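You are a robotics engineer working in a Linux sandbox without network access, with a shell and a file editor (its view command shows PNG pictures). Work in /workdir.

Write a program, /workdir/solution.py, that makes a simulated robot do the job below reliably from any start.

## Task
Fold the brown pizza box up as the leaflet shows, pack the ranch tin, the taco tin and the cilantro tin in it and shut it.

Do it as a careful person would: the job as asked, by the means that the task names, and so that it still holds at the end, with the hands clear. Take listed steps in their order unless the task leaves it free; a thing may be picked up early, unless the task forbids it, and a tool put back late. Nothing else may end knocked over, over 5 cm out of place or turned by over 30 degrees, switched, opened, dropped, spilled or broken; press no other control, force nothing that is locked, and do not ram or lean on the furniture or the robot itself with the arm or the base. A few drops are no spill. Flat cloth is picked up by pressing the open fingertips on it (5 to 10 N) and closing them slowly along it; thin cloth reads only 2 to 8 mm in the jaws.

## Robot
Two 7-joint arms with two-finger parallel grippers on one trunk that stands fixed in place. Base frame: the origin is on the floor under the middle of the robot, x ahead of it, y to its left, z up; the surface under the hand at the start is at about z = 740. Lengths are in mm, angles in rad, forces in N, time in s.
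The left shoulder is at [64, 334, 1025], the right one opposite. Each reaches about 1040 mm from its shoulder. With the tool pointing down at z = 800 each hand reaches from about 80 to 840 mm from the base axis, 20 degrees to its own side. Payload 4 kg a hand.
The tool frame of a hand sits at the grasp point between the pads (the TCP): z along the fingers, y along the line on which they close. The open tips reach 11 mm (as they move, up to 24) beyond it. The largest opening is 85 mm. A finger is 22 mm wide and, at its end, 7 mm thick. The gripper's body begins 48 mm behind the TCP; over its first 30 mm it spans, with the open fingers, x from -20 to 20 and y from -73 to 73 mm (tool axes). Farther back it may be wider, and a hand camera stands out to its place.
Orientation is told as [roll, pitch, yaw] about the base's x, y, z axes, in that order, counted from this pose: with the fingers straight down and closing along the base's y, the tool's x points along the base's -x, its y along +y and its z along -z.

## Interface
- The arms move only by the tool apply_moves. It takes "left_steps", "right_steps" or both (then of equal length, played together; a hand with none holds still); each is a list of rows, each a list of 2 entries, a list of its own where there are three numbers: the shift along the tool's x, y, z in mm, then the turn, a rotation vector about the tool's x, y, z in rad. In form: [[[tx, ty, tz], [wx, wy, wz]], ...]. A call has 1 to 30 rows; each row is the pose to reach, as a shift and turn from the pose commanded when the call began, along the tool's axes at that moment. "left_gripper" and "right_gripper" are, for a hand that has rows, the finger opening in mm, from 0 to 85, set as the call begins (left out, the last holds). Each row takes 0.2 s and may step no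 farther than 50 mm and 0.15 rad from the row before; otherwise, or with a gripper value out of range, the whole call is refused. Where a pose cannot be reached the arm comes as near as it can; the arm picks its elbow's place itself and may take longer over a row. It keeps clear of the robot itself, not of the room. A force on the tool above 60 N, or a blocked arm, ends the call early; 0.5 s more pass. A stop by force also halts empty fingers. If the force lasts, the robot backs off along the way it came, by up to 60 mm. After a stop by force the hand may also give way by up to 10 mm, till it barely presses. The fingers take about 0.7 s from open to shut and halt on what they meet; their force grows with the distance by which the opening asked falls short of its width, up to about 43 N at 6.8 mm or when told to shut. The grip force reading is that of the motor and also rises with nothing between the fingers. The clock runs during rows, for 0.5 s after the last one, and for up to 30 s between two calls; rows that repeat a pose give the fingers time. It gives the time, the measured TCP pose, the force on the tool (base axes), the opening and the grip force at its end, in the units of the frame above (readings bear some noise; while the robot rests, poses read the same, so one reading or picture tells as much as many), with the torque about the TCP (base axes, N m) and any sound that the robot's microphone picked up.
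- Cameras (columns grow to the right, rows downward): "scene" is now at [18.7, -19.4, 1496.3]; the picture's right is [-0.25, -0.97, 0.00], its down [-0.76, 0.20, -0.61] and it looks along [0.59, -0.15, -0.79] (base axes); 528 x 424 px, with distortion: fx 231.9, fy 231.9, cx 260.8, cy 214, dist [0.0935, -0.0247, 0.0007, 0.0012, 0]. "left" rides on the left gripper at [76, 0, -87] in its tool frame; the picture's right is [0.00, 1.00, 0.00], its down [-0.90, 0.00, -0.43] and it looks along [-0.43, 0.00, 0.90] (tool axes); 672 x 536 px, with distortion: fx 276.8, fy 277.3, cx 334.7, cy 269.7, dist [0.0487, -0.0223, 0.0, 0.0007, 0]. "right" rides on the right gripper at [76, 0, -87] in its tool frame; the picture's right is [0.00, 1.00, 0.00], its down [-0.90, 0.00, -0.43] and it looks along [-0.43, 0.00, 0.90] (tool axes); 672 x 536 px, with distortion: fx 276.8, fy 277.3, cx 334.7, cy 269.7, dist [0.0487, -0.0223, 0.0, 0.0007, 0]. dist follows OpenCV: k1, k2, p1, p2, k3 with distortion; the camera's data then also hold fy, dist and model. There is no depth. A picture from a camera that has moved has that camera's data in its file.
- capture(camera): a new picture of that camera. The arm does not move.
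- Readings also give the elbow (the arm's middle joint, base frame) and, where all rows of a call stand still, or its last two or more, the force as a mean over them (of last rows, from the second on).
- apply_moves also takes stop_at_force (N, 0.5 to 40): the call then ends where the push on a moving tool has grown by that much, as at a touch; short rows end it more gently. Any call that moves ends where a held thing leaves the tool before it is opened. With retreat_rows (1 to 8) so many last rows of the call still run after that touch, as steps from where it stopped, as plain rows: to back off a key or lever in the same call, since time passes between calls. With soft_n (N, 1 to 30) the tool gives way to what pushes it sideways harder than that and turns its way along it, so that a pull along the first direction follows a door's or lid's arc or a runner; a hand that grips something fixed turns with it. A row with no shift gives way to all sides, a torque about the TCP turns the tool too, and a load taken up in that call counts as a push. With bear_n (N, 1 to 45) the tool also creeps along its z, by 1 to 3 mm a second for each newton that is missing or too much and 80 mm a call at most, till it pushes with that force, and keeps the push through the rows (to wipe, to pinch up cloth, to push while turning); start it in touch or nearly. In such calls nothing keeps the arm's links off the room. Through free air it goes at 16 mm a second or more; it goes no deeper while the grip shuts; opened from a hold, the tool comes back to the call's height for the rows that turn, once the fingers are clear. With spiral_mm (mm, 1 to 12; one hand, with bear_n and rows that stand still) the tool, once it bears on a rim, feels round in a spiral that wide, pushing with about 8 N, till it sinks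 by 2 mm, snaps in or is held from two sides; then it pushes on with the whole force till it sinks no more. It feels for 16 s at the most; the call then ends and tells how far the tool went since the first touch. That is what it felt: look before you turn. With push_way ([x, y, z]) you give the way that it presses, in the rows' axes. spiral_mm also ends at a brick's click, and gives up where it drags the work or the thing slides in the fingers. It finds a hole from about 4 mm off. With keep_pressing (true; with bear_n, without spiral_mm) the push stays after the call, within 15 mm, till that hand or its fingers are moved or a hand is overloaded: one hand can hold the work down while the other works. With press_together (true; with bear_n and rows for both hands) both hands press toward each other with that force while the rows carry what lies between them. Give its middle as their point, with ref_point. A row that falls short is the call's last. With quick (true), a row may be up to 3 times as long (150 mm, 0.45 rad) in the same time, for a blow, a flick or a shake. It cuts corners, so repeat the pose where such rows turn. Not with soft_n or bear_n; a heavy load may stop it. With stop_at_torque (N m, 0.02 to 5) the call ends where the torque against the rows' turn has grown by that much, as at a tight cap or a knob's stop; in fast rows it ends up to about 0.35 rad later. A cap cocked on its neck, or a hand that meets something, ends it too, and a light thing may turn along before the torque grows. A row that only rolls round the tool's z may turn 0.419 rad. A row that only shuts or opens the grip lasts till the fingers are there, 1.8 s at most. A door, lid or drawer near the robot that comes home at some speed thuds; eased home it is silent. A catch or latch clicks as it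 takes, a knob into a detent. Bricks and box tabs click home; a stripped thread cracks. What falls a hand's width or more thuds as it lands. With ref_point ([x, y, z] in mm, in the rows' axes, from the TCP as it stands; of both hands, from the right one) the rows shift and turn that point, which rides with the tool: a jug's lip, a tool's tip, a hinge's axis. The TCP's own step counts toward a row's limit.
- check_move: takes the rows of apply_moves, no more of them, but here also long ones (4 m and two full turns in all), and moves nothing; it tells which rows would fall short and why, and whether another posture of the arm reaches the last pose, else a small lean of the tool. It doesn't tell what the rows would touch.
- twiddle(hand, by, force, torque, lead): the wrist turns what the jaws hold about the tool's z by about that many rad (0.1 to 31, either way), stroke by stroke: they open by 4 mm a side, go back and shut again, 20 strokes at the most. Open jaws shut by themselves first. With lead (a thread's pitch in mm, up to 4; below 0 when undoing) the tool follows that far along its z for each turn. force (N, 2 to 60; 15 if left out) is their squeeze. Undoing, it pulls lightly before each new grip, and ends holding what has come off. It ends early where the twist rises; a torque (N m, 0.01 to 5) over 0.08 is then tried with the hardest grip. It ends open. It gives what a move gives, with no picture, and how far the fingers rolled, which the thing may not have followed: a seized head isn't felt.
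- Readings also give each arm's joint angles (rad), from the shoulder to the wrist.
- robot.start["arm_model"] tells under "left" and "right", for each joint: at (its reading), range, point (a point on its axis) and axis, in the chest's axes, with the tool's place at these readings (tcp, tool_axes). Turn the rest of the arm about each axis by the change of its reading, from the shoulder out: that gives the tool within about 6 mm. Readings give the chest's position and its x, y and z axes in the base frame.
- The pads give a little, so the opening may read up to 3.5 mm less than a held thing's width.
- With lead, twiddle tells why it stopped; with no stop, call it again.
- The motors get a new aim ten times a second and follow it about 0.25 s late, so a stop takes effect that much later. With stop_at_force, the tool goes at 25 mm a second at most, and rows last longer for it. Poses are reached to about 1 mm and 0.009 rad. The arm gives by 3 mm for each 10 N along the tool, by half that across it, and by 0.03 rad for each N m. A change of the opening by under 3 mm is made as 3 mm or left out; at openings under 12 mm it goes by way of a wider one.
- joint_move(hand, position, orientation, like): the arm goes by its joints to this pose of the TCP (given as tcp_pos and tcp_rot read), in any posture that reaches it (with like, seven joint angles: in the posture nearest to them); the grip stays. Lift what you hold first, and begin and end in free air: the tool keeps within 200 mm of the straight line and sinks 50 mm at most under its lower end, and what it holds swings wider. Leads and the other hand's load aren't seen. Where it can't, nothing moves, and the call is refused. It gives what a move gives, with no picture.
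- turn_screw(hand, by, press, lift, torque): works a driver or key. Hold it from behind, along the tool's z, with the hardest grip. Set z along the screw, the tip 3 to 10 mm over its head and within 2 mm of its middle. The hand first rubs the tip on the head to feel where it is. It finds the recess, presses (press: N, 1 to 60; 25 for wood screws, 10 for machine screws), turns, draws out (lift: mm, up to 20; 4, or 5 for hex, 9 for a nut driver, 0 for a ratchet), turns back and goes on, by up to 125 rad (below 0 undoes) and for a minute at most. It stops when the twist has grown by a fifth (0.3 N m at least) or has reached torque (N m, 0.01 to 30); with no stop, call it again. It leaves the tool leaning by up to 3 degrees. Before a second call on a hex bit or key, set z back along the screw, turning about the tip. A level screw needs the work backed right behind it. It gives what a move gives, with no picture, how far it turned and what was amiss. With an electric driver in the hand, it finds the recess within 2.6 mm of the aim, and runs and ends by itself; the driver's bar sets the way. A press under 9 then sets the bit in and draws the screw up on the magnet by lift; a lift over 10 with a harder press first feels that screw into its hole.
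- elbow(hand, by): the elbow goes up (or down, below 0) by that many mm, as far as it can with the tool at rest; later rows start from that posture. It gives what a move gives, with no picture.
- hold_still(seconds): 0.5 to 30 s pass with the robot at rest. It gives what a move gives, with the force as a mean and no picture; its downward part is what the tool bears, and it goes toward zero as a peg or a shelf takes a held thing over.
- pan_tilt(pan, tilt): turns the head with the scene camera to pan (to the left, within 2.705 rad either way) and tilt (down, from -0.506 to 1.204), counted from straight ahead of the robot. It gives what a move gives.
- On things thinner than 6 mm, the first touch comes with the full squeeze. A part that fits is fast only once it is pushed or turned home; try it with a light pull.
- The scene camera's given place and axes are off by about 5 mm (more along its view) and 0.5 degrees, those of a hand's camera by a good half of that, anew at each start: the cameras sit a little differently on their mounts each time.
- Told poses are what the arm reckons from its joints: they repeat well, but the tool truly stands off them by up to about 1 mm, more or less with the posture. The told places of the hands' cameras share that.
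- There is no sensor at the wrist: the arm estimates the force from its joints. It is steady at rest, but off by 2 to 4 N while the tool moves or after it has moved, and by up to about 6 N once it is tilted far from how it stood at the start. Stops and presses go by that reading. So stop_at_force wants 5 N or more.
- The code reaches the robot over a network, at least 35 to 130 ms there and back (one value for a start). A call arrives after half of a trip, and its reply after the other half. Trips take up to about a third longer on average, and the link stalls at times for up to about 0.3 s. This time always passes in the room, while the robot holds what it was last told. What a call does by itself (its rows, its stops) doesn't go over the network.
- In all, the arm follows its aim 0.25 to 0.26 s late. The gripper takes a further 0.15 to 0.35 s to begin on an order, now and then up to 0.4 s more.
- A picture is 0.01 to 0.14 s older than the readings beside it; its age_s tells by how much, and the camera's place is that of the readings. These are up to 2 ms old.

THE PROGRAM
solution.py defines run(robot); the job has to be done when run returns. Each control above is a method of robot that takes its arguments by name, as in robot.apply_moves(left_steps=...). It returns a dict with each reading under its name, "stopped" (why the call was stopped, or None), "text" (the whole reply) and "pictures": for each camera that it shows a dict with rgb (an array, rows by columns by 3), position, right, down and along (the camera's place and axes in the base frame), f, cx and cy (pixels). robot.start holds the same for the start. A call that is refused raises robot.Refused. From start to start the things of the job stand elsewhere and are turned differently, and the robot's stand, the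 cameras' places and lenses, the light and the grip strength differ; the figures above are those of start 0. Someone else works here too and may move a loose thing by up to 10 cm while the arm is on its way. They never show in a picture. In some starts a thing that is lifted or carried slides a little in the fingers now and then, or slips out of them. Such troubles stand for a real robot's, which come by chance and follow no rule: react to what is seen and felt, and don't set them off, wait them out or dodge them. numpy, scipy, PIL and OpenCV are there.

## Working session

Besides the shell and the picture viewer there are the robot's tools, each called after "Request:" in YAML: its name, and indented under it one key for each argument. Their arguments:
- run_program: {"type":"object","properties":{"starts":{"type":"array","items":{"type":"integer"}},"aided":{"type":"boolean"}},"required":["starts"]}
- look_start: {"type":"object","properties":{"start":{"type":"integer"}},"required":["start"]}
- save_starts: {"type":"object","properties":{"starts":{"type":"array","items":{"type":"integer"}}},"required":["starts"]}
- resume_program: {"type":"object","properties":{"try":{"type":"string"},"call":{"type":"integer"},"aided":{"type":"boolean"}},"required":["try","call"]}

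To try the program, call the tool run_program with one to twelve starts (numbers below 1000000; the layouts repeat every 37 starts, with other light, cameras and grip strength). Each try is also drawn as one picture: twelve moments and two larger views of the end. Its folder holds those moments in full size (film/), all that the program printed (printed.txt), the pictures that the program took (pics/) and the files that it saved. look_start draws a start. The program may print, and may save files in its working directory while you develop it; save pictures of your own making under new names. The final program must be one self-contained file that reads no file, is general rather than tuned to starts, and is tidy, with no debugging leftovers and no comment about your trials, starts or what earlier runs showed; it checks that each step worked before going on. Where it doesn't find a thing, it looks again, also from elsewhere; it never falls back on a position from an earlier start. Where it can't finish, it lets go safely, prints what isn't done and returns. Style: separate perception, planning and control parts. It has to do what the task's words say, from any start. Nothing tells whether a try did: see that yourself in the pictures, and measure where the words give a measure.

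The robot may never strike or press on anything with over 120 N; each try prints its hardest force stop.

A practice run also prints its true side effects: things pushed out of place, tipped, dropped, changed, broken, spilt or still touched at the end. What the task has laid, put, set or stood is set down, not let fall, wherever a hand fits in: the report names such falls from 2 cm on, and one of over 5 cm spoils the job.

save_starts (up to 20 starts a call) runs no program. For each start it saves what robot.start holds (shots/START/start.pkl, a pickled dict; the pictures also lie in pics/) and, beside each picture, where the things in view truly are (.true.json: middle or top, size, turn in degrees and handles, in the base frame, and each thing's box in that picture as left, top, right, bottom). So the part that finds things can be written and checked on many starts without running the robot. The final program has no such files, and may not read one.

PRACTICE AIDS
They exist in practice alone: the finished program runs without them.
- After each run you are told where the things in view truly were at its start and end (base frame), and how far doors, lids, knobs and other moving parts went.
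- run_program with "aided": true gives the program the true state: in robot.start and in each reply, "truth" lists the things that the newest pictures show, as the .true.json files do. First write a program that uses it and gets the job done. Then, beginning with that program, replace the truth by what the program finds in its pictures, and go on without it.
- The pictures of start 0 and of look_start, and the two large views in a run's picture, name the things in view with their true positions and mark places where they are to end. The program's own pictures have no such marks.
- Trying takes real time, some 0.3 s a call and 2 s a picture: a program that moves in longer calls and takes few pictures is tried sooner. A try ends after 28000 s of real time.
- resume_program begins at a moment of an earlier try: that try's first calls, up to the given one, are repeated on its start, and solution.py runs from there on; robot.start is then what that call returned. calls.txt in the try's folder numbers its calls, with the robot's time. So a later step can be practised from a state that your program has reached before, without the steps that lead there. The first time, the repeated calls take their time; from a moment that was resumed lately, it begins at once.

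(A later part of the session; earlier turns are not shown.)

```bash
cd /workdir; ./L | cut -c1-150 | sed -n '30,180p' | grep "=\|push_along\|Trouble\|heard\|box"
```

```text
139 245.8 roll_front R[-0.2 -172.6 39.9] F[0 -7 2] g0 top=43
140 246.6 roll_front R[-0.5 -166.3 48. ] F[-1 -6 2] g0 fw=5 top=46
141 247.4 roll_front R[-0.4 -157.5 56.6] F[0 -4 0] g0 fw=11 top=50
142 248.2 roll_front R[-0.3 -146.5 66.4] F[1 -4 0] g0 fw=20 top=52 in=13
143 248.9 roll_front R[-0.4 -130.6 77.7] F[0 -2 1] g0 fw=34 in=11
144 249.8 roll_front R[-0.1 -108.9 85.1] F[0 -3 2] g0 fw=50
145 250.5 roll_front R[-0.4 -89.2 87.7] F[-1 -2 1] g0 fw=64 top=49 in=9
148 252.9 roll_front R[0.3 -104.5 87.9] F[1 -1 1] g0 fw=58 top=45 in=8
149 253.7 roll_front R[-0.6 -119.7 88.2] F[0 -1 0] g0 fw=52 top=39 in=6
150 254.5 roll_front R[-0.3 -139.2 84.1] F[1 0 0] g0 fw=45 top=32 in=4
151 255.4 roll_front R[0.3 -158.8 80.5] F[1 0 -1] g0 fw=31 top=26 in=1
153 257.7 roll_front R[-0.2 -190.7 48.8] F[2 0 0] g44 fw=34
154 258.4 roll_front R[-0.9 -195.3 39.4] F[1 1 0] g44 fw=32
155 259.2 roll_front R[-0.2 -201.4 30.4] F[0 -1 0] g44 fw=30
156 260.0 roll_front R[-0.1 -198.9 22.6] F[-1 -5 4] g44 fw=15 top=44 in=7
157 260.8 roll_front R[-0.1 -193.8 12.5] F[-1 -5 4] g44 fw=0 top=62 in=12
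158 261.6 roll_front R[-0.3 -180.5 14.4] F[-2 -3 7] g44 top=76
159 262.4 roll_front R[0.4 -169.5 12.9] F[-1 -4 6] g44 top=90 in=10
160 263.2 roll_front R[0.6 -153.6 14.4] F[0 -3 2] g45 fw=6 top=106 in=8
161 264.0 roll_front R[0.4 -141. 22.6] F[1 -3 1] g46 fw=22 top=102 in=6
162 264.8 roll_front R[0.5 -129.2 29.2] F[0 -4 2] g46 fw=36 top=97
163 265.6 roll_front R[0.3 -115.9 33.9] F[2 -3 2] g46 fw=49 top=94
164 266.4 roll_front R[-1. -104.3 35.6] F[2 -4 2] g47 fw=58
Trouble with rolling the front wall: the front wall did not come up.
168 270.1 rise<let_go R[0.6 -105.6 129.9] F[2 -1 0] g44 fw=26 top=54 in=2
END Ns=90 Fs=92 Nfe=92 Ffe=95 Nbe=98 Fbe=97 fw=26 top=54 in=2 bw=0 lid=-0 Nw=0 Fw=0
```

```bash
cd /workdir; ls runs/058_start5/film runs/058_start5/pics | head -40 | tr '\n' ' '; ./L | cut -c1-150 | sed -n '42,47p;58,62p'
```

```text
runs/058_start5/film: 00_213s.png 01_213s.png 02_225s.png 03_225s.png 04_238s.png 05_238s.png 06_251s.png 07_251s.png 08_264s.png 09_264s.png 10_272s.png 11_272s.png  runs/058_start5/pics: 139_right.json 139_right.png 151 255.4 roll_front R[0.3 -158.8 80.5] F[1 0 -1] g0 fw=31 top=26 in=1
152 256.4 roll_front R[-0.5 -184.7 55.3] F[1 1 -1] g0
153 257.7 roll_front R[-0.2 -190.7 48.8] F[2 0 0] g44 fw=34
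154 258.4 roll_front R[-0.9 -195.3 39.4] F[1 1 0] g44 fw=32
155 259.2 roll_front R[-0.2 -201.4 30.4] F[0 -1 0] g44 fw=30
156 260.0 roll_front R[-0.1 -198.9 22.6] F[-1 -5 4] g44 fw=15 top=44 in=7
167 268.7 roll_front R[-1. -104.1 35.5] F[2 -4 2] g47
Trouble with rolling the front wall: the front wall did not come up.
168 270.1 rise<let_go R[0.6 -105.6 129.9] F[2 -1 0] g44 fw=26 top=54 in=2
169 271.5 rise<let_go L[6. 7.9 132.5] F[-2 0 -1] g0
Not done: rolling the front wall, locking the front wall.
```

View /workdir/runs/058_start5/film.png

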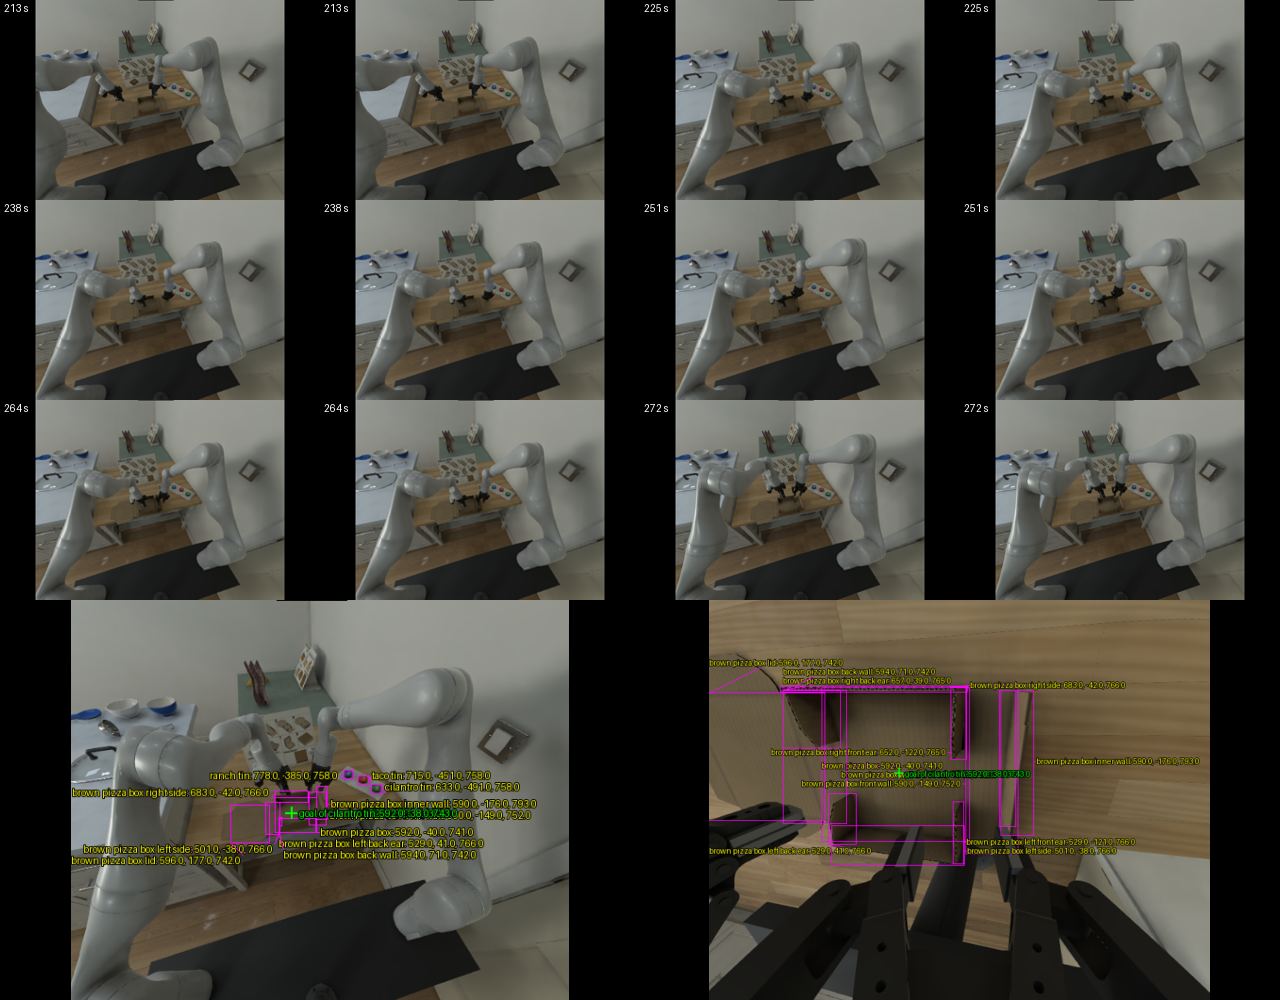

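```bash
cd /workdir && ls && ls src dev && wc -l src/* && cat build && cat L S && ls runs | tail -20
```

```text
L
L2
S
__pycache__
build
dev
mk
pics
runs
shots
solution.py
src
start0
v
dev:
geo.py
kin.py
lay.py
lib0.py
lib1.py
lib2.py
lib3.py
load.py
o1.py
o2.py
o3.py
p1.py
p2.py
p3.py
p4.py
p5.py
poses.json
t1.py
t2.py
t3.py
t4.py
tables.json
tail.py
templ.npy
top.py
vis.py
x.py
x_true.py

src:
10_geometry.py
20_model.py
30_perception.py
32_folds.py
34_table.py
40_planning.py
50_control.py
60_job.py
   76 src/10_geometry.py
   77 src/20_model.py
  267 src/30_perception.py
   11 src/32_folds.py
   91 src/34_table.py
  229 src/40_planning.py
  271 src/50_control.py
  437 src/60_job.py
 1459 total
#!/bin/bash
# ./build            final program
# ./build dev [first last [statefile]] [< extra code]
cd /workdir; cat src/*.py > solution.py
if [ "$1" = dev ]; then
  cat dev/tail.py >> solution.py
  echo "FIRST,LAST=${2:-0},${3:-99}" >> solution.py
  if [ -n "$4" ]; then python3 -c "import json,sys;print('STATE=',repr(json.load(open('$4'))))" >> solution.py; fi
  if [ -n "$X" ]; then cat $X >> solution.py; fi
fi
python3 -m py_compile solution.py; date
#!/bin/bash
d=$(ls -d /workdir/runs/* | tail -${1:-1} | head -1); echo $d; cat $d/log.txt 2>/dev/null || cat $d/*/log.txt
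#!/bin/bash
# ./S run start fromstep [lines] : log from a step on
awk -v s="$3" '$1=="==" && $2>=s {p=1} p' /workdir/runs/$1_start$2/log.txt | grep -v "capture" | cut -c1-${W:-170} | head -${4:-60}
046_start24
047_start24
048_start24
049_start24
050_start0
050_start3
050_start5
050_start8
051_start0
051_start3
051_start5
052_start0
052_start5
052_start8
053_start5
054_start5
055_start5
056_start5
057_start5
058_start5
```

```bash
cd /workdir && cat src/00* src/10_geometry* src/20_model* 2>/dev/null
```

```text
"""Fold a pizza box from its flat blank, pack three seasoning tins in it and shut it.

Parts: geometry, the model of the box, perception, planning, control, and the job.
Lengths are in mm and forces in N; angles are in degrees unless said otherwise.
"""
import re
from collections import namedtuple

import cv2
import numpy as np
from scipy.ndimage import gaussian_filter1d
from scipy.spatial.transform import Rotation

# ======================================================================================
# Geometry
# ======================================================================================

DEG = np.pi / 180
EX, EY, UP = np.eye(3)
TABLE_Z = 740.0
POINTING_DOWN = np.diag([-1.0, 1.0, -1.0])

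Pose = namedtuple("Pose", "p R")


class Trouble(Exception):
    """A step could not be done."""


def vec(*values):
    return np.array(values, float)


def unit(v):
    return v / (np.linalg.norm(v, axis=-1, keepdims=True) + 1e-12)


def turn(axis, angle):
    return Rotation.from_rotvec(np.asarray(axis) * angle * DEG).as_matrix()


def tool_axes(spin, lean=0.0):
    """A tool pointing down, spun about the vertical, with its top then leant toward -y."""
    return turn(EX, lean) @ turn(UP, spin) @ POINTING_DOWN


class Frame:
    """A frame that stands on the table top."""

    def __init__(self, x, y, yaw):
        self.x, self.y, self.yaw = float(x), float(y), float(yaw)
        self.origin = vec(x, y, TABLE_Z)
        self.R = turn(UP, yaw)

    def world(self, points):
        return np.asarray(points, float) @ self.R.T + self.origin

    def local(self, points):
        return (np.asarray(points, float) - self.origin) @ self.R

    def changed(self, dx, dy, dyaw=0.0):
        return Frame(self.x + dx, self.y + dy, self.yaw + dyaw)

    def apart(self, other):
        """About how far the box's panels lie apart in the two frames."""
        return np.hypot(self.x - other.x, self.y - other.y) + 200 * DEG * abs(self.yaw - other.yaw)

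    def path_to(self, other, step):
        count = int(self.apart(other) / step) + 1
        change = vec(other.x - self.x, other.y - self.y, other.yaw - self.yaw) / count
        return [self.changed(*(change * k)) for k in range(1, count + 1)]


TABLE = Frame(0, 0, 0)


# ======================================================================================
# The box
#
# Box frame: the origin is under the middle of the bottom, y runs toward the lid and x away
# from the robot. The sign sx picks the far (+1) or the near (-1) one of two like panels.
# ======================================================================================

CARD = 3.0
SIDE_X, SIDE_LENGTH = 91.4, 49.6
WALL_Y, WALL_HEIGHT = 86.6, 49.0
FRONT_LENGTH = 104.1
LID_X, LID_LENGTH = 87.0, 162.8
WING_LENGTH, FLAP_LENGTH = 41.0, 40.2
FLAP_Y = WALL_Y + WALL_HEIGHT + LID_LENGTH
RIM_Y, RIM_Z = -83.2, 52.0
TIN_RADIUS, TIN_HEIGHT, BOARD_HEIGHT = 26.0, 20.0, 8.0

# The outline is given as the blank lies flat, from one end of the hinge round to the other;
# "out" points from the hinge across the panel and "cuts" numbers the outline's free edges.
Panel = namedtuple("Panel", "parent out outline cuts")


def paired(name, sx):
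    return ("far " if sx > 0 else "near ") + name


def make_panels():
    def across(half):
        return half + [(-x, y) for x, y in half[::-1]]

    panels = {
        "bottom": Panel(None, EY, across([(91.4, -86.6), (91.4, 86.6)]), ()),
        "front wall": Panel("bottom", -EY, across([(91.4, -86.6), (91.4, -135.6)]), (0, 2)),
        "wall top": Panel("front wall", -EY, across([(88.5, -135.6), (88.5, -142.3)]), ()),
        "inner wall": Panel("wall top", -EY, across([(88.5, -142.3), (85.5, -190.7)]), (0, 1, 2)),
        "back wall": Panel("bottom", EY, across([(91.4, 86.6), (91.4, 135.7)]), (0, 2)),
        "lid": Panel("back wall", EY, across([(87, 135.7), (87, 298.5)]), ()),
        "flap": Panel("lid", EY, across([(81, 298.5), (70, 338.7)]), (0, 1, 2)),
    }
    for sx in (1, -1):
        side = paired("side", sx)
        for name, parent, out, outline, cuts in (
            ("side", "bottom", sx * EX, [(91.4, -83.2), (141, -83.2), (141, 83.2), (91.4, 83.2)], (1,)),
            ("front ear", side, -EY,
             [(94.5, -83.2), (94.5, -143.5), (129.5, -143.5), (139.5, -122), (139.5, -83.2)], (1, 2, 3)),
            ("back ear", side, EY,
             [(94.5, 83.2), (94.5, 139), (129.5, 139), (139.5, 119), (139.5, 83.2)], (1, 2, 3)),
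            ("wing", "lid", sx * EX,
             [(87, 140), (104, 153), (128, 186), (128, 275), (87, 291)], (1, 2, 3)),
        ):
            panels[paired(name, sx)] = Panel(parent, out, [(sx * x, y) for x, y in outline], cuts)
    return panels


PANELS = make_panels()


def panel_placements(angles):
    """For each panel the (R, t) that takes its flat points to the box frame at these fold angles."""
    placed = {"bottom": (np.eye(3), np.zeros(3))}
    for name, panel in PANELS.items():
        if panel.parent:
            R, t = placed[panel.parent]
            hinge = vec(*panel.outline[0], CARD / 2)
            fold = turn(np.cross(panel.out, UP), angles.get(name, 0.0))
            placed[name] = (R @ fold, t + R @ (hinge - fold @ hinge))
    return placed


def lies_flat(name, angles):
    return name is None or (abs(angles.get(name, 0.0)) < 8 and lies_flat(PANELS[name].parent, angles))


def hangs_from(name, root):
    return name is not None and (name == root or hangs_from(PANELS[name].parent, root))
```

```bash
cd /workdir && cat src/40_planning*
```

```text
# ======================================================================================
# Planning
#
# A path is a list of ways. A way tells, in some frame, where the fingertips are to be, the
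# tool's axes, and the force that the work puts on them there, which the arm must allow for.
# The point meant lies "corner" mm along the tool's x from the middle of the fingertips.
# ======================================================================================

Way = namedtuple("Way", "tip R force corner gap", defaults=((0, 0, 0), 0.0, 0.0))

HALF_WIDTH, HALF_THICKNESS = 11.0, 5.0
# Each hand leans away from the other, with its camera on the outer side.
LEANING = {"left": tool_axes(270, -15), "right": tool_axes(90, 15)}
ACROSS_FRONT = tool_axes(180)
ROLL_GAP = 44
TIN_PLACES = [(-48, -14), (0, 24), (48, -14)]
TIN_WIDTH, TIN_OPENING = 2 * TIN_RADIUS, 74


def tip_reach(gap):
    """How far beyond the TCP the fingertips stand at this opening."""
    return np.sqrt(57.5 ** 2 - (gap / 2 - 5.6) ** 2) - 33.1


def leaning(hand, x, y, z, force=(0, 0, 0)):
    return Way((x, y, z), LEANING[hand], force, HALF_WIDTH)


def plan_work_frames(blank, edge, clear_to, tins):
    """Where to fold the tray and where to fold the lid.

    The arms work best about 500 mm from the robot, but the bottom must stay on the table, the far
    side must keep off what stands behind the blank, and the front wall off the board.
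    """
    nearest = (blank.x - 130 if edge is None else edge) + 80
    x = min(max(500, nearest), max(blank.x - 20, clear_to - 180))
    y = max(-30, max((foot[1] + 315 for foot in tins), default=blank.y + 30))
    return Frame(x, y, 0), Frame(x, max(-60, y - 105), 0)


class Crease(namedtuple("Crease", "hinge inward length R half corner rise radius push")):
    """A panel that lies flat, with the way the closed fingers stand at its free edge.

    They push on that edge and go up by "rise" on an arc, so that friction takes it along;
    the panel then stays up far enough for them to get under it and sweep it over.
    """

    def way(self, tip, force=(0, 0, 0)):
        return Way(tip, self.R, force, self.corner)

    def edge(self, outside=0.0, height=0.0):
        return self.hinge - self.inward * (self.length + self.half + outside) + height * UP

    def moved(self, shift):
        return self._replace(hinge=self.hinge + shift)

    def approach(self):
        return [self.way(self.edge(7, 75)), self.way(self.edge(7, 15)), self.way(self.edge(7, 3)),
                self.way(self.edge(7), 3 * UP), self.way(self.edge(1), 3 * UP - 2 * self.inward),
                self.way(self.edge(), 3 * UP - 6 * self.inward)]

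    def arc(self, height):
        return height * UP + self.inward * (self.radius - np.sqrt(self.radius ** 2 - max(0, height - 3) ** 2))

    def let_go(self):
        return [self.way(self.edge(10, 0.6 * self.rise)), self.way(self.edge(11, 10))]

    def sweep(self, angle, push):
        """The fingers behind the panel at this angle, pushing it on."""
        sin, cos = np.sin(angle * DEG), np.cos(angle * DEG)
        along, normal = UP * sin - self.inward * cos, self.inward * sin + UP * cos
        on_hinge = self.hinge + (UP - normal) * CARD / 2 - self.inward * self.half
        if angle > 90:
            return self.way(on_hinge + along * (self.length - np.interp(angle, [90, 135, 175], [14, 11, 8])),
                            -push * normal)
        tip = on_hinge + along * self.length - 14 * UP
        tip[2] = max(tip[2], CARD / 2)
        return self.way(tip, -push * (self.inward * (1 + cos) + 0.3 * cos * UP))

    def sweep_over(self, end):
        angles = [a for a in (23, 29, 36, 44, 53, 64, 77, 90, 102, 114, 126, 138, 150, 162) if a < end - 4]
        entry = [self.sweep(14, -2), self.sweep(16, 0), self.sweep(17, 2.5), self.sweep(18, 5)]
        return entry + [self.sweep(a, 5) for a in angles + [end]]

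    def sweep_back(self, end):
        ways = [self.sweep(a, 0) for a in (155, 135, 115, 98, 80, 64) if a < end - 5]
        return ways + [self.way(ways[-1].tip + 65 * UP)]

    def angle_at(self, tip):
        """The panel's angle, from where the fingers stand on it past the upright."""
        return 177.5 - np.arctan2(tip[2] - CARD / 2, (tip - self.hinge) @ self.inward + self.half) / DEG


def side_crease(sx):
    return Crease(vec(sx * SIDE_X, -20, 0), -sx * EX, SIDE_LENGTH, LEANING["right"],
                  HALF_THICKNESS, HALF_WIDTH, 31, SIDE_LENGTH, 17)


def wing_crease(sx):
    return Crease(vec(sx * LID_X, 240, 0), -sx * EX, WING_LENGTH, LEANING["left"],
                  HALF_THICKNESS, HALF_WIDTH, 26, WING_LENGTH, 16)


FRONT_CREASE = Crease(vec(0, -WALL_Y, 0), EY, FRONT_LENGTH, ACROSS_FRONT, HALF_THICKNESS, 0, 34, 66, 14)
FLAP_CREASE = Crease(vec(0, FLAP_Y, 0), -EY, FLAP_LENGTH, tool_axes(270, 2), HALF_WIDTH, 0, 26, FLAP_LENGTH, 16)


def ear_paths(hand, sx, sy):
    """Round an ear from the outside until it lies along its side, and the way back."""
    def path(*points):
        return [Way((sx * x, sy * y, z), LEANING[hand]) for x, y, z in points]

    out = 122 if sy < 0 else 117
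    there = path((145, 92, 85), (145, 92, 22), (135, 108, 22), (118, out, 22), (95, out, 22), (70, 108, 22),
                 (57, 86, 22), (60, 62, 22), (72, 48, 22), *[(80, 45, 22)] * 10)
    back = path((70, 50, 22), (58, 66, 22), (56, 88, 22), (62, 108, 22), (66, 118, 22), (66, 118, 85))
    return there, back


def straighten_path(sx):
    """Push a side upright from the outside."""
    return [leaning("right", sx * x, -30, z) for x, z in
            ((135, 95), (135, 32), (110, 32), (97, 32), (97, 32), (115, 32), (125, 40), (125, 95))]


def front_sweep_path():
    """Raise the front wall and the inner wall as one, by the edge, and back away again."""
    lean = 12
    R, normal, down = tool_axes(180, lean), turn(EX, lean) @ EY, turn(EX, lean) @ -UP

    def way(angle, push):
        edge = vec(0, -WALL_Y, 0) + turn(EX, -angle) @ vec(0, 1 - FRONT_LENGTH, 0)
        under = min(16, (edge[2] - HALF_THICKNESS * normal[2] - 3.5) / -down[2])
        return Way(edge - normal * (HALF_THICKNESS - push) + down * under, R)

    there = ((7, -12), (7, -3), (9, 1), (12, 3), (16, 4), (20, 5), (25, 6), (31, 7), (37, 7), (44, 6), (53, 5),
             (64, 4), (77, 3), (88, 3), (88, 3), (88, 3))
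    return [way(*step) for step in there] + [astride_front(y, z, 0) for y, z in ((-120, 88), (-160, 80), (-185, 55))]


def astride_front(inner_y, z, gap, force=(0, 0, 0), lean=0.0):
    """The open fingers at the front wall, told by the one that is, or will be, inside the box."""
    R = tool_axes(180, lean)
    return Way(vec(0, inner_y, z) - turn(EX, lean) @ EY * gap / 2, R, force, 0, gap)


def upright_front_path():
    """Push the front wall itself up against the ears."""
    return [astride_front(y, z, ROLL_GAP, (0, -force, 0), lean) for y, z, force, lean in
            ((-180, 30, 0, 0), (-170, 10, 0, 0), (-145, 10, 0, 2), (-130, 15, 0, 6), (-118, 24, 0, 10),
             (-106, 32, 0, 12), (-97, 36, 5, 12), *[(-92, 36, 12, 12)] * 4)]


def roll_stages():
    """Openings and paths that roll the inner wall over the ears and down into the tray.

    The first push comes close to the two creases, so that it is the lower one that gives.
    """
    over = ((-98, 40, 0, 12), (-99, 54, 0, 12), (-98, 66, 2, 12), (-93, 68, 8, 12), (-86, 67, 10, 12),
            (-80, 65, 8, 10), (-73, 63, 6, 7), (-62, 64, 0, 3), (-52, 61, 0, 0), (-46, 54, 0, 0), (-45, 45, 0, 0),
            (-46, 36, 0, 0), (-48, 29, 0, 0))
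    return [(ROLL_GAP, [astride_front(y, z, ROLL_GAP, (0, -force, 0), lean) for y, z, force, lean in over]),
            (34, [astride_front(-56, 20, 34)] * 4),
            (27, [astride_front(-62, z, 27) for z in (14, 8, 5, 5)])]


def on_rim(lean, press=20.0, height=0.0):
    """The right fingertips on the top of the front wall."""
    return Way((0, -87.5, RIM_Z + height), tool_axes(90, lean), (0, -min(5, press / 4), press))


def at_wing(angle, back=0.0):
    """The left fingers about the near wing while lid and back wall turn up as one."""
    hinge = vec(0, WALL_Y, CARD / 2)
    R = turn(EX, angle - 25) @ turn(EY, 5) @ tool_axes(270)
    return Way(hinge + turn(EX, angle) @ (vec(-85.5, 235, 16) - hinge) - back * R[:, 2], R)


def lid_plane(angle, slack):
    """The lid's hinge, length axis and inner normal when it has swung up by this angle in all."""
    wall = min(angle - min(angle, slack), 90)
    hinge = vec(0, WALL_Y, CARD / 2) + turn(EX, wall) @ EY * WALL_HEIGHT
    return hinge, turn(EX, angle) @ EY, turn(EX, angle) @ UP


def under_lid(angle, push=2.0):
    """The left fingers behind the lid, lifting it: first by its edge, then by its face."""
    R = tool_axes(270, -np.interp(angle, [55, 85], [30, 15]))
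    hinge, along, normal = lid_plane(angle, 18)
    down, face = R[:, 2], -R[:, 0]
    if normal @ down >= 0:
        return Way(hinge + 125 * along - normal * (CARD / 2 + HALF_WIDTH * abs(normal @ face) - push), R)
    edge = hinge + (LID_LENGTH + 1) * along - normal * CARD / 2
    under = min(np.interp(angle, [30, 60], [28, 39]), (edge[2] - HALF_WIDTH * face[2] - 14) / -down[2])
    return Way(edge - face * (HALF_WIDTH - push) + down * under, R)


def on_lid(angle, push=2.0):
    """The left fingertips on the middle of the lid's outside, shutting it."""
    R = tool_axes(270, -30)
    hinge, along, normal = lid_plane(angle, 10)
    face = -R[:, 0]
    tip = hinge + 85 * along - normal * (CARD / 2 - push) - HALF_WIDTH * face
    if angle > 150:
        tip -= normal * 2 * HALF_WIDTH * abs(normal @ face)
    return Way(tip, R)


def tin_tool(heading, tilt):
    """A tool that points along this heading and down, with the line of the fingers level."""
    return turn(UP, heading) @ turn(EY, -tilt) @ POINTING_DOWN


def about_tin(foot, R, tilt, back=0.0):
    """The fingers about a tin that they grip at this tilt, their lower corner just off its base."""
    height = 2.5 + HALF_WIDTH * np.sin(tilt * DEG)
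    beyond = (TIN_HEIGHT / 2 - height) / np.cos(tilt * DEG)
    return Way(foot + TIN_HEIGHT / 2 * UP + (beyond - back) * R[:, 2], R, gap=TIN_WIDTH)


def plan_tin_grip(foot, shoulder):
    """The tool and its tilt for a tin: leaning off the wall, and as far as the reach needs."""
    for tilt in range(10, 41, 2):
        R = tin_tool(min(-20, -90 + 2 * tilt), tilt)
        if np.linalg.norm(TABLE.world(foot) + 60 * UP - 335 * R[:, 2] - shoulder) < 700:
            break
    return R, tilt
```

```bash
cd /workdir && cat src/50_control*
```

```text
# ======================================================================================
# Control
# ======================================================================================

JOINT_STIFFNESS = 1e3 * vec(880, 500, 750, 1500, 290, 290, 290)
SPIN_FROM = {"left": -35.0, "right": 30.0}
MOST_ROWS, ROW_TURN = 30, 0.12


class Chain:
    """An arm's kinematics."""

    def __init__(self, start, hand):
        model = start["arm_model"][hand]
        chest, axes = np.array(start["chest position"]), np.array(start["chest axes"])
        self.at, self.axes = np.array(model["at"]), unit(np.array(model["axis"]) @ axes)
        self.points, self.tcp = chest + np.array(model["point"]) @ axes, chest + np.array(model["tcp"]) @ axes
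        self.R = Rotation.from_matrix((np.array(model["tool_axes"]) @ axes).T).as_matrix()
        self.shoulder = self.points[1]

    def forward(self, q):
        """The tool's pose, and its Jacobian as shifts and turns for each joint."""
        R, t, points, axes = np.eye(3), np.zeros(3), [], []
        turns = Rotation.from_rotvec(self.axes * (q - self.at)[:, None]).as_matrix()
        for axis, point, joint in zip(self.axes, self.points, turns):
            points.append(R @ point + t)
            axes.append(R @ axis)
            R, t = R @ joint, t + R @ (point - joint @ point)
        tcp = R @ self.tcp + t
        return Pose(tcp, R @ self.R), np.cross(axes, tcp - np.array(points)).T, np.array(axes).T

    def posture(self, pose):
        """Joint angles for a pose, with the elbow up."""
        q, free = vec(0.4, 0.7, 0, 1.3, 0, 1.1, 0), [0, 1, 3, 4, 5, 6]
        now, _, turns = self.forward(q)
        q[6] = Rotation.from_matrix(pose.R @ now.R.T).as_rotvec() @ turns[:, 6]
        for _ in range(40):
            now, shifts, turns = self.forward(q)
            error = np.r_[(pose.p - now.p) / 300, Rotation.from_matrix(pose.R @ now.R.T).as_rotvec()]
            if np.linalg.norm(error) < 1e-3:
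                break
            J = np.vstack([shifts / 300, turns])[:, free]
            step = J.T @ np.linalg.solve(J @ J.T + 1e-3 * np.eye(6), error)
            q[free] += step * min(1, 0.4 / np.abs(step).max())
        q[6] = (q[6] + np.pi) % (2 * np.pi) - np.pi
        return q

    def compliance(self, pose):
        """The matrix that takes a force on the tool to how far it gives."""
        shifts = self.forward(self.posture(pose))[1]
        return shifts / JOINT_STIFFNESS @ shifts.T


class Rig:
    """The robot, with its latest readings."""

    def __init__(self, robot):
        self.robot, self.reading, self.clicks = robot, robot.start, 0
        self.left, self.right = Arm(self, "left"), Arm(self, "right")

    def call(self, control, **arguments):
        try:
            reply = getattr(self.robot, control)(**arguments)
        except self.robot.Refused as refusal:
            raise Trouble(f"{control} was refused ({refusal})")
        if control != "capture":
            self.reading = reply
            self.clicks += sum(line.count("click") for line in reply["text"].splitlines() if "heard" in line)
        return reply

    def wait(self, seconds):
        self.call("hold_still", seconds=seconds)

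    def play(self, paths, grips=None, may_stop=False, **options):
        """Take the arms through lists of poses together; tell whether they got to the end."""
        while any(paths.values()):
            count = max(map(len, paths.values()))
            paths = {arm: poses + poses[-1:] * (count - len(poses)) for arm, poses in paths.items()}
            count = min(count, MOST_ROWS)
            arguments = {f"{arm.name}_gripper": gap for arm, gap in (grips or {}).items() if gap is not None}
            arguments.update({f"{arm.name}_steps": arm.rows(poses[:count]) for arm, poses in paths.items()})
            stopped, grips = self.call("apply_moves", **arguments, **options)["stopped"], None
            for arm, poses in paths.items():
                arm.aim = arm.unloaded() if stopped else poses[count - 1]
            if not stopped:
                paths = {arm: poses[count:] for arm, poses in paths.items()}
            elif may_stop:
                return False
            elif "left the tool" in stopped:
                # Card that snaps away between the fingers counts as a lost load; that does no harm.
                row = re.search(r"row (\d+)", stopped)
                done = int(row[1]) - 1 if row else count - 1
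                paths = {arm: arm.through(poses[done:], 40) for arm, poses in paths.items()}
            else:
                raise Trouble(f"the arm was stopped ({stopped})")
        return True


class Arm:
    """One arm. Its aim is the pose last commanded, from which the next rows are counted."""

    def __init__(self, rig, name):
        self.rig, self.name = rig, name
        self.chain = Chain(rig.reading, name)
        self.aim, self.mount = self.pose, np.zeros(6)

    def read(self, what):
        return np.array(self.rig.reading[f"{self.name}_{what}"], float)

    @property
    def pose(self):
        return Pose(self.read("tcp_pos"), Rotation.from_euler("xyz", self.read("tcp_rot")).as_matrix() @ POINTING_DOWN)

    @property
    def gap(self):
        return float(self.read("finger_gap"))

    def force(self, frame):
        return self.read("ft_force") @ frame.R

    def tip(self, frame, corner=0.0):
        p, R = self.pose
        return frame.local(p + R @ vec(corner, 0, tip_reach(self.gap)))

    def unloaded(self):
        """Where the tool would stand without the force that is on it."""
        pose = self.pose
        return Pose(pose.p - self.chain.compliance(pose) @ self.read("ft_force"), pose.R)

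    def look(self):
        return Picture(self.rig.call("capture", camera=self.name)["pictures"][self.name], self.mount)

    def pose_for(self, frame, way):
        R = frame.R @ way.R
        pose = Pose(frame.world(way.tip) - R @ vec(way.corner, 0, tip_reach(way.gap)), R)
        if np.any(way.force):
            pose = Pose(pose.p - self.chain.compliance(pose) @ frame.R @ way.force, R)
        return pose

    def rows(self, poses):
        p, R = self.aim
        return [[(R.T @ (pose.p - p)).tolist(), Rotation.from_matrix(R.T @ pose.R).as_rotvec().tolist()]
                for pose in poses]

    def tilt_and_spin(self, R):
        """A tool's turn as a tilt, and a spin within the range that the wrist can roll."""
        axis = np.cross(-UP, R[:, 2])
        tilt = unit(axis) * np.arctan2(np.linalg.norm(axis), -R[2, 2])
        level = Rotation.from_rotvec(-tilt).as_matrix() @ R @ POINTING_DOWN
        lowest = SPIN_FROM[self.name]
        return np.r_[tilt, ((np.arctan2(level[1, 0], level[0, 0]) / DEG - lowest) % 360 + lowest) * DEG]

    def through(self, poses, step):
        """The poses with others put between them, so that no row is too long."""
        rows, last = [], self.aim
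        for pose in poses:
            a, b = self.tilt_and_spin(last.R), self.tilt_and_spin(pose.R)
            angle = np.linalg.norm(b[:3] - a[:3]) + abs(b[3] - a[3])
            count = max(1, int(np.ceil(max(np.linalg.norm(pose.p - last.p) / step, angle / ROW_TURN) - 1e-6)))
            for share in np.arange(1, count + 1) / count:
                c = a + (b - a) * share
                rows.append(Pose(last.p + (pose.p - last.p) * share,
                                 Rotation.from_rotvec(c[:3]).as_matrix() @ tool_axes(c[3] / DEG)))
            last = pose
        return rows

    def move(self, *poses, grip=None, step=40, **options):
        return self.rig.play({self: self.through(poses, step)}, {self: grip}, **options)

    def follow(self, frame, *ways, **options):
        return self.move(*[self.pose_for(frame, way) for way in ways], **options)

    def travel(self, frame, *ways, grip=None):
        """Follow ways through free air, and keep the elbow up, away from the wall."""
        self.follow(frame, *ways, grip=grip, step=45)
        if np.linalg.norm(self.pose.p - self.aim.p) > 12:
            self.aim = self.pose
            raise Trouble(f"the {self.name} arm fell short of its pose")
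        if abs(self.read("joint angles")[2]) > 0.3:
            self.rig.call("elbow", hand=self.name, by=80)

    def swing(self, frame, way):
        """Go to a way by the joints, into the elbow-up posture."""
        pose = self.pose_for(frame, way)
        stopped = self.rig.call("joint_move", hand=self.name, position=pose.p.tolist(),
                                orientation=Rotation.from_matrix(pose.R @ POINTING_DOWN).as_euler("xyz").tolist(),
                                like=self.chain.posture(pose).tolist())["stopped"]
        self.aim = self.pose if stopped else pose
        if stopped:
            raise Trouble(f"the arm was stopped ({stopped})")

    def grip(self, gap, rows=4):
        self.move(*[self.aim] * rows, grip=gap)

    def rise(self, height):
        """Go straight up till the fingertips are this high above the table."""
        by = height - self.tip(TABLE)[2]
        if by > 0:
            self.move(Pose(self.pose.p + min(by, 10) * UP, self.aim.R), Pose(self.pose.p + by * UP, self.aim.R))

    def push_along(self, frame, shifts, direction, force):
        """Shift the tool while it keeps pushing along a direction; the aim is not known afterwards."""
        to_tool = self.aim.R.T @ frame.R
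        steps = [[(to_tool @ shift).tolist(), [0, 0, 0]] for shift in shifts]
        self.rig.call("apply_moves", **{f"{self.name}_steps": steps}, bear_n=force,
                      push_way=(to_tool @ direction).tolist())
        self.aim = Pose(self.unloaded().p, self.aim.R)


class Holder:
    """A hand that pins the card to the table with its closed fingertips."""

    MOST_GIVE = 31.0

    def __init__(self, arm, frame, y, press, above=75):
        self.arm, self.frame, self.spot = arm, frame, vec(0, y, CARD - 0.5)
        give = arm.chain.compliance(arm.pose_for(frame, self.way()))
        self.force = UP * min(press, self.MOST_GIVE / np.linalg.norm(give[:, 2]))
        arm.follow(frame, *[self.way(height) for height in (above, 15, 4, 0)],
                   *[self.way(0, share * self.force) for share in (0.33, 0.66, 1)], grip=0)
        if arm.force(frame)[2] < 0.4 * self.force[2] or abs(arm.tip(frame, HALF_WIDTH)[2] - CARD) > 6:
            raise Trouble("the holding hand did not come down on the card")
        self.force[:2] = np.clip(-1.1 * arm.force(frame)[:2], -7, 7)
        self.brace((0, 0, 0))

    def way(self, height=0.0, force=(0, 0, 0)):
        return leaning(self.arm.name, *(self.spot + height * UP), force)

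    def brace(self, force):
        """Lean against a push that the other hand is about to give."""
        self.arm.follow(self.frame, self.way(0, self.force + force))
        self.braced_at = self.arm.tip(self.frame)

    def drift(self):
        return (self.arm.tip(self.frame) - self.braced_at) * (1, 1, 0)

    def release(self, height=85):
        self.spot = self.spot + self.drift()
        self.arm.follow(self.frame, self.way(0, self.force / 2), self.way(), self.way(10), self.way(height))


def raise_edge(arm, frame, crease, holder):
    """Bend a flat panel up by friction on its edge; give the crease as the fingers found it."""
    for push in crease.push * vec(1, 1.15, 1.3):
        found = crease.moved(holder.drift())
        arm.follow(frame, *found.approach(), grip=0)
        give = frame.R.T @ arm.chain.compliance(arm.aim) @ frame.R @ crease.inward * (push - 6)
        give -= crease.inward * (give @ crease.inward)
        arm.push_along(frame, [give * k for k in (0.3, 0.6, 0.8, 0.9, 1, 1, 1)], crease.inward, push)
        foot = arm.tip(frame, crease.corner)
        inside = (foot - found.edge()) @ crease.inward
        height, held = 0.0, abs(inside) < 12
        for _ in range(3):
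            if not held or height > crease.rise - 2.5:
                break
            heights = [h for h in (2, 4, 6, 8, *range(11, 40, 3)) if height + 1 < h < crease.rise - 1]
            arm.push_along(frame, [crease.arc(h) - crease.arc(height) for h in heights + [crease.rise] * 2],
                           crease.inward, push)
            height = arm.tip(frame, crease.corner)[2] - foot[2]
            held = -arm.force(frame) @ crease.inward > 3.5
        p, R = arm.pose.p, arm.aim.R
        if held:
            found = found.moved(crease.inward * np.clip(inside - 1, -5, 5))
            arm.move(Pose(p - frame.R @ (5 * crease.inward + 4 * UP), R),
                     *[arm.pose_for(frame, way) for way in found.let_go()], step=12)
            arm.aim = Pose(arm.pose.p, R)
            return found
        arm.move(Pose(p + 15 * UP, R), Pose(p + 45 * UP, R))
        arm.aim = Pose(arm.pose.p, R)
    arm.follow(frame, *found.approach()[:2])
    return found
```

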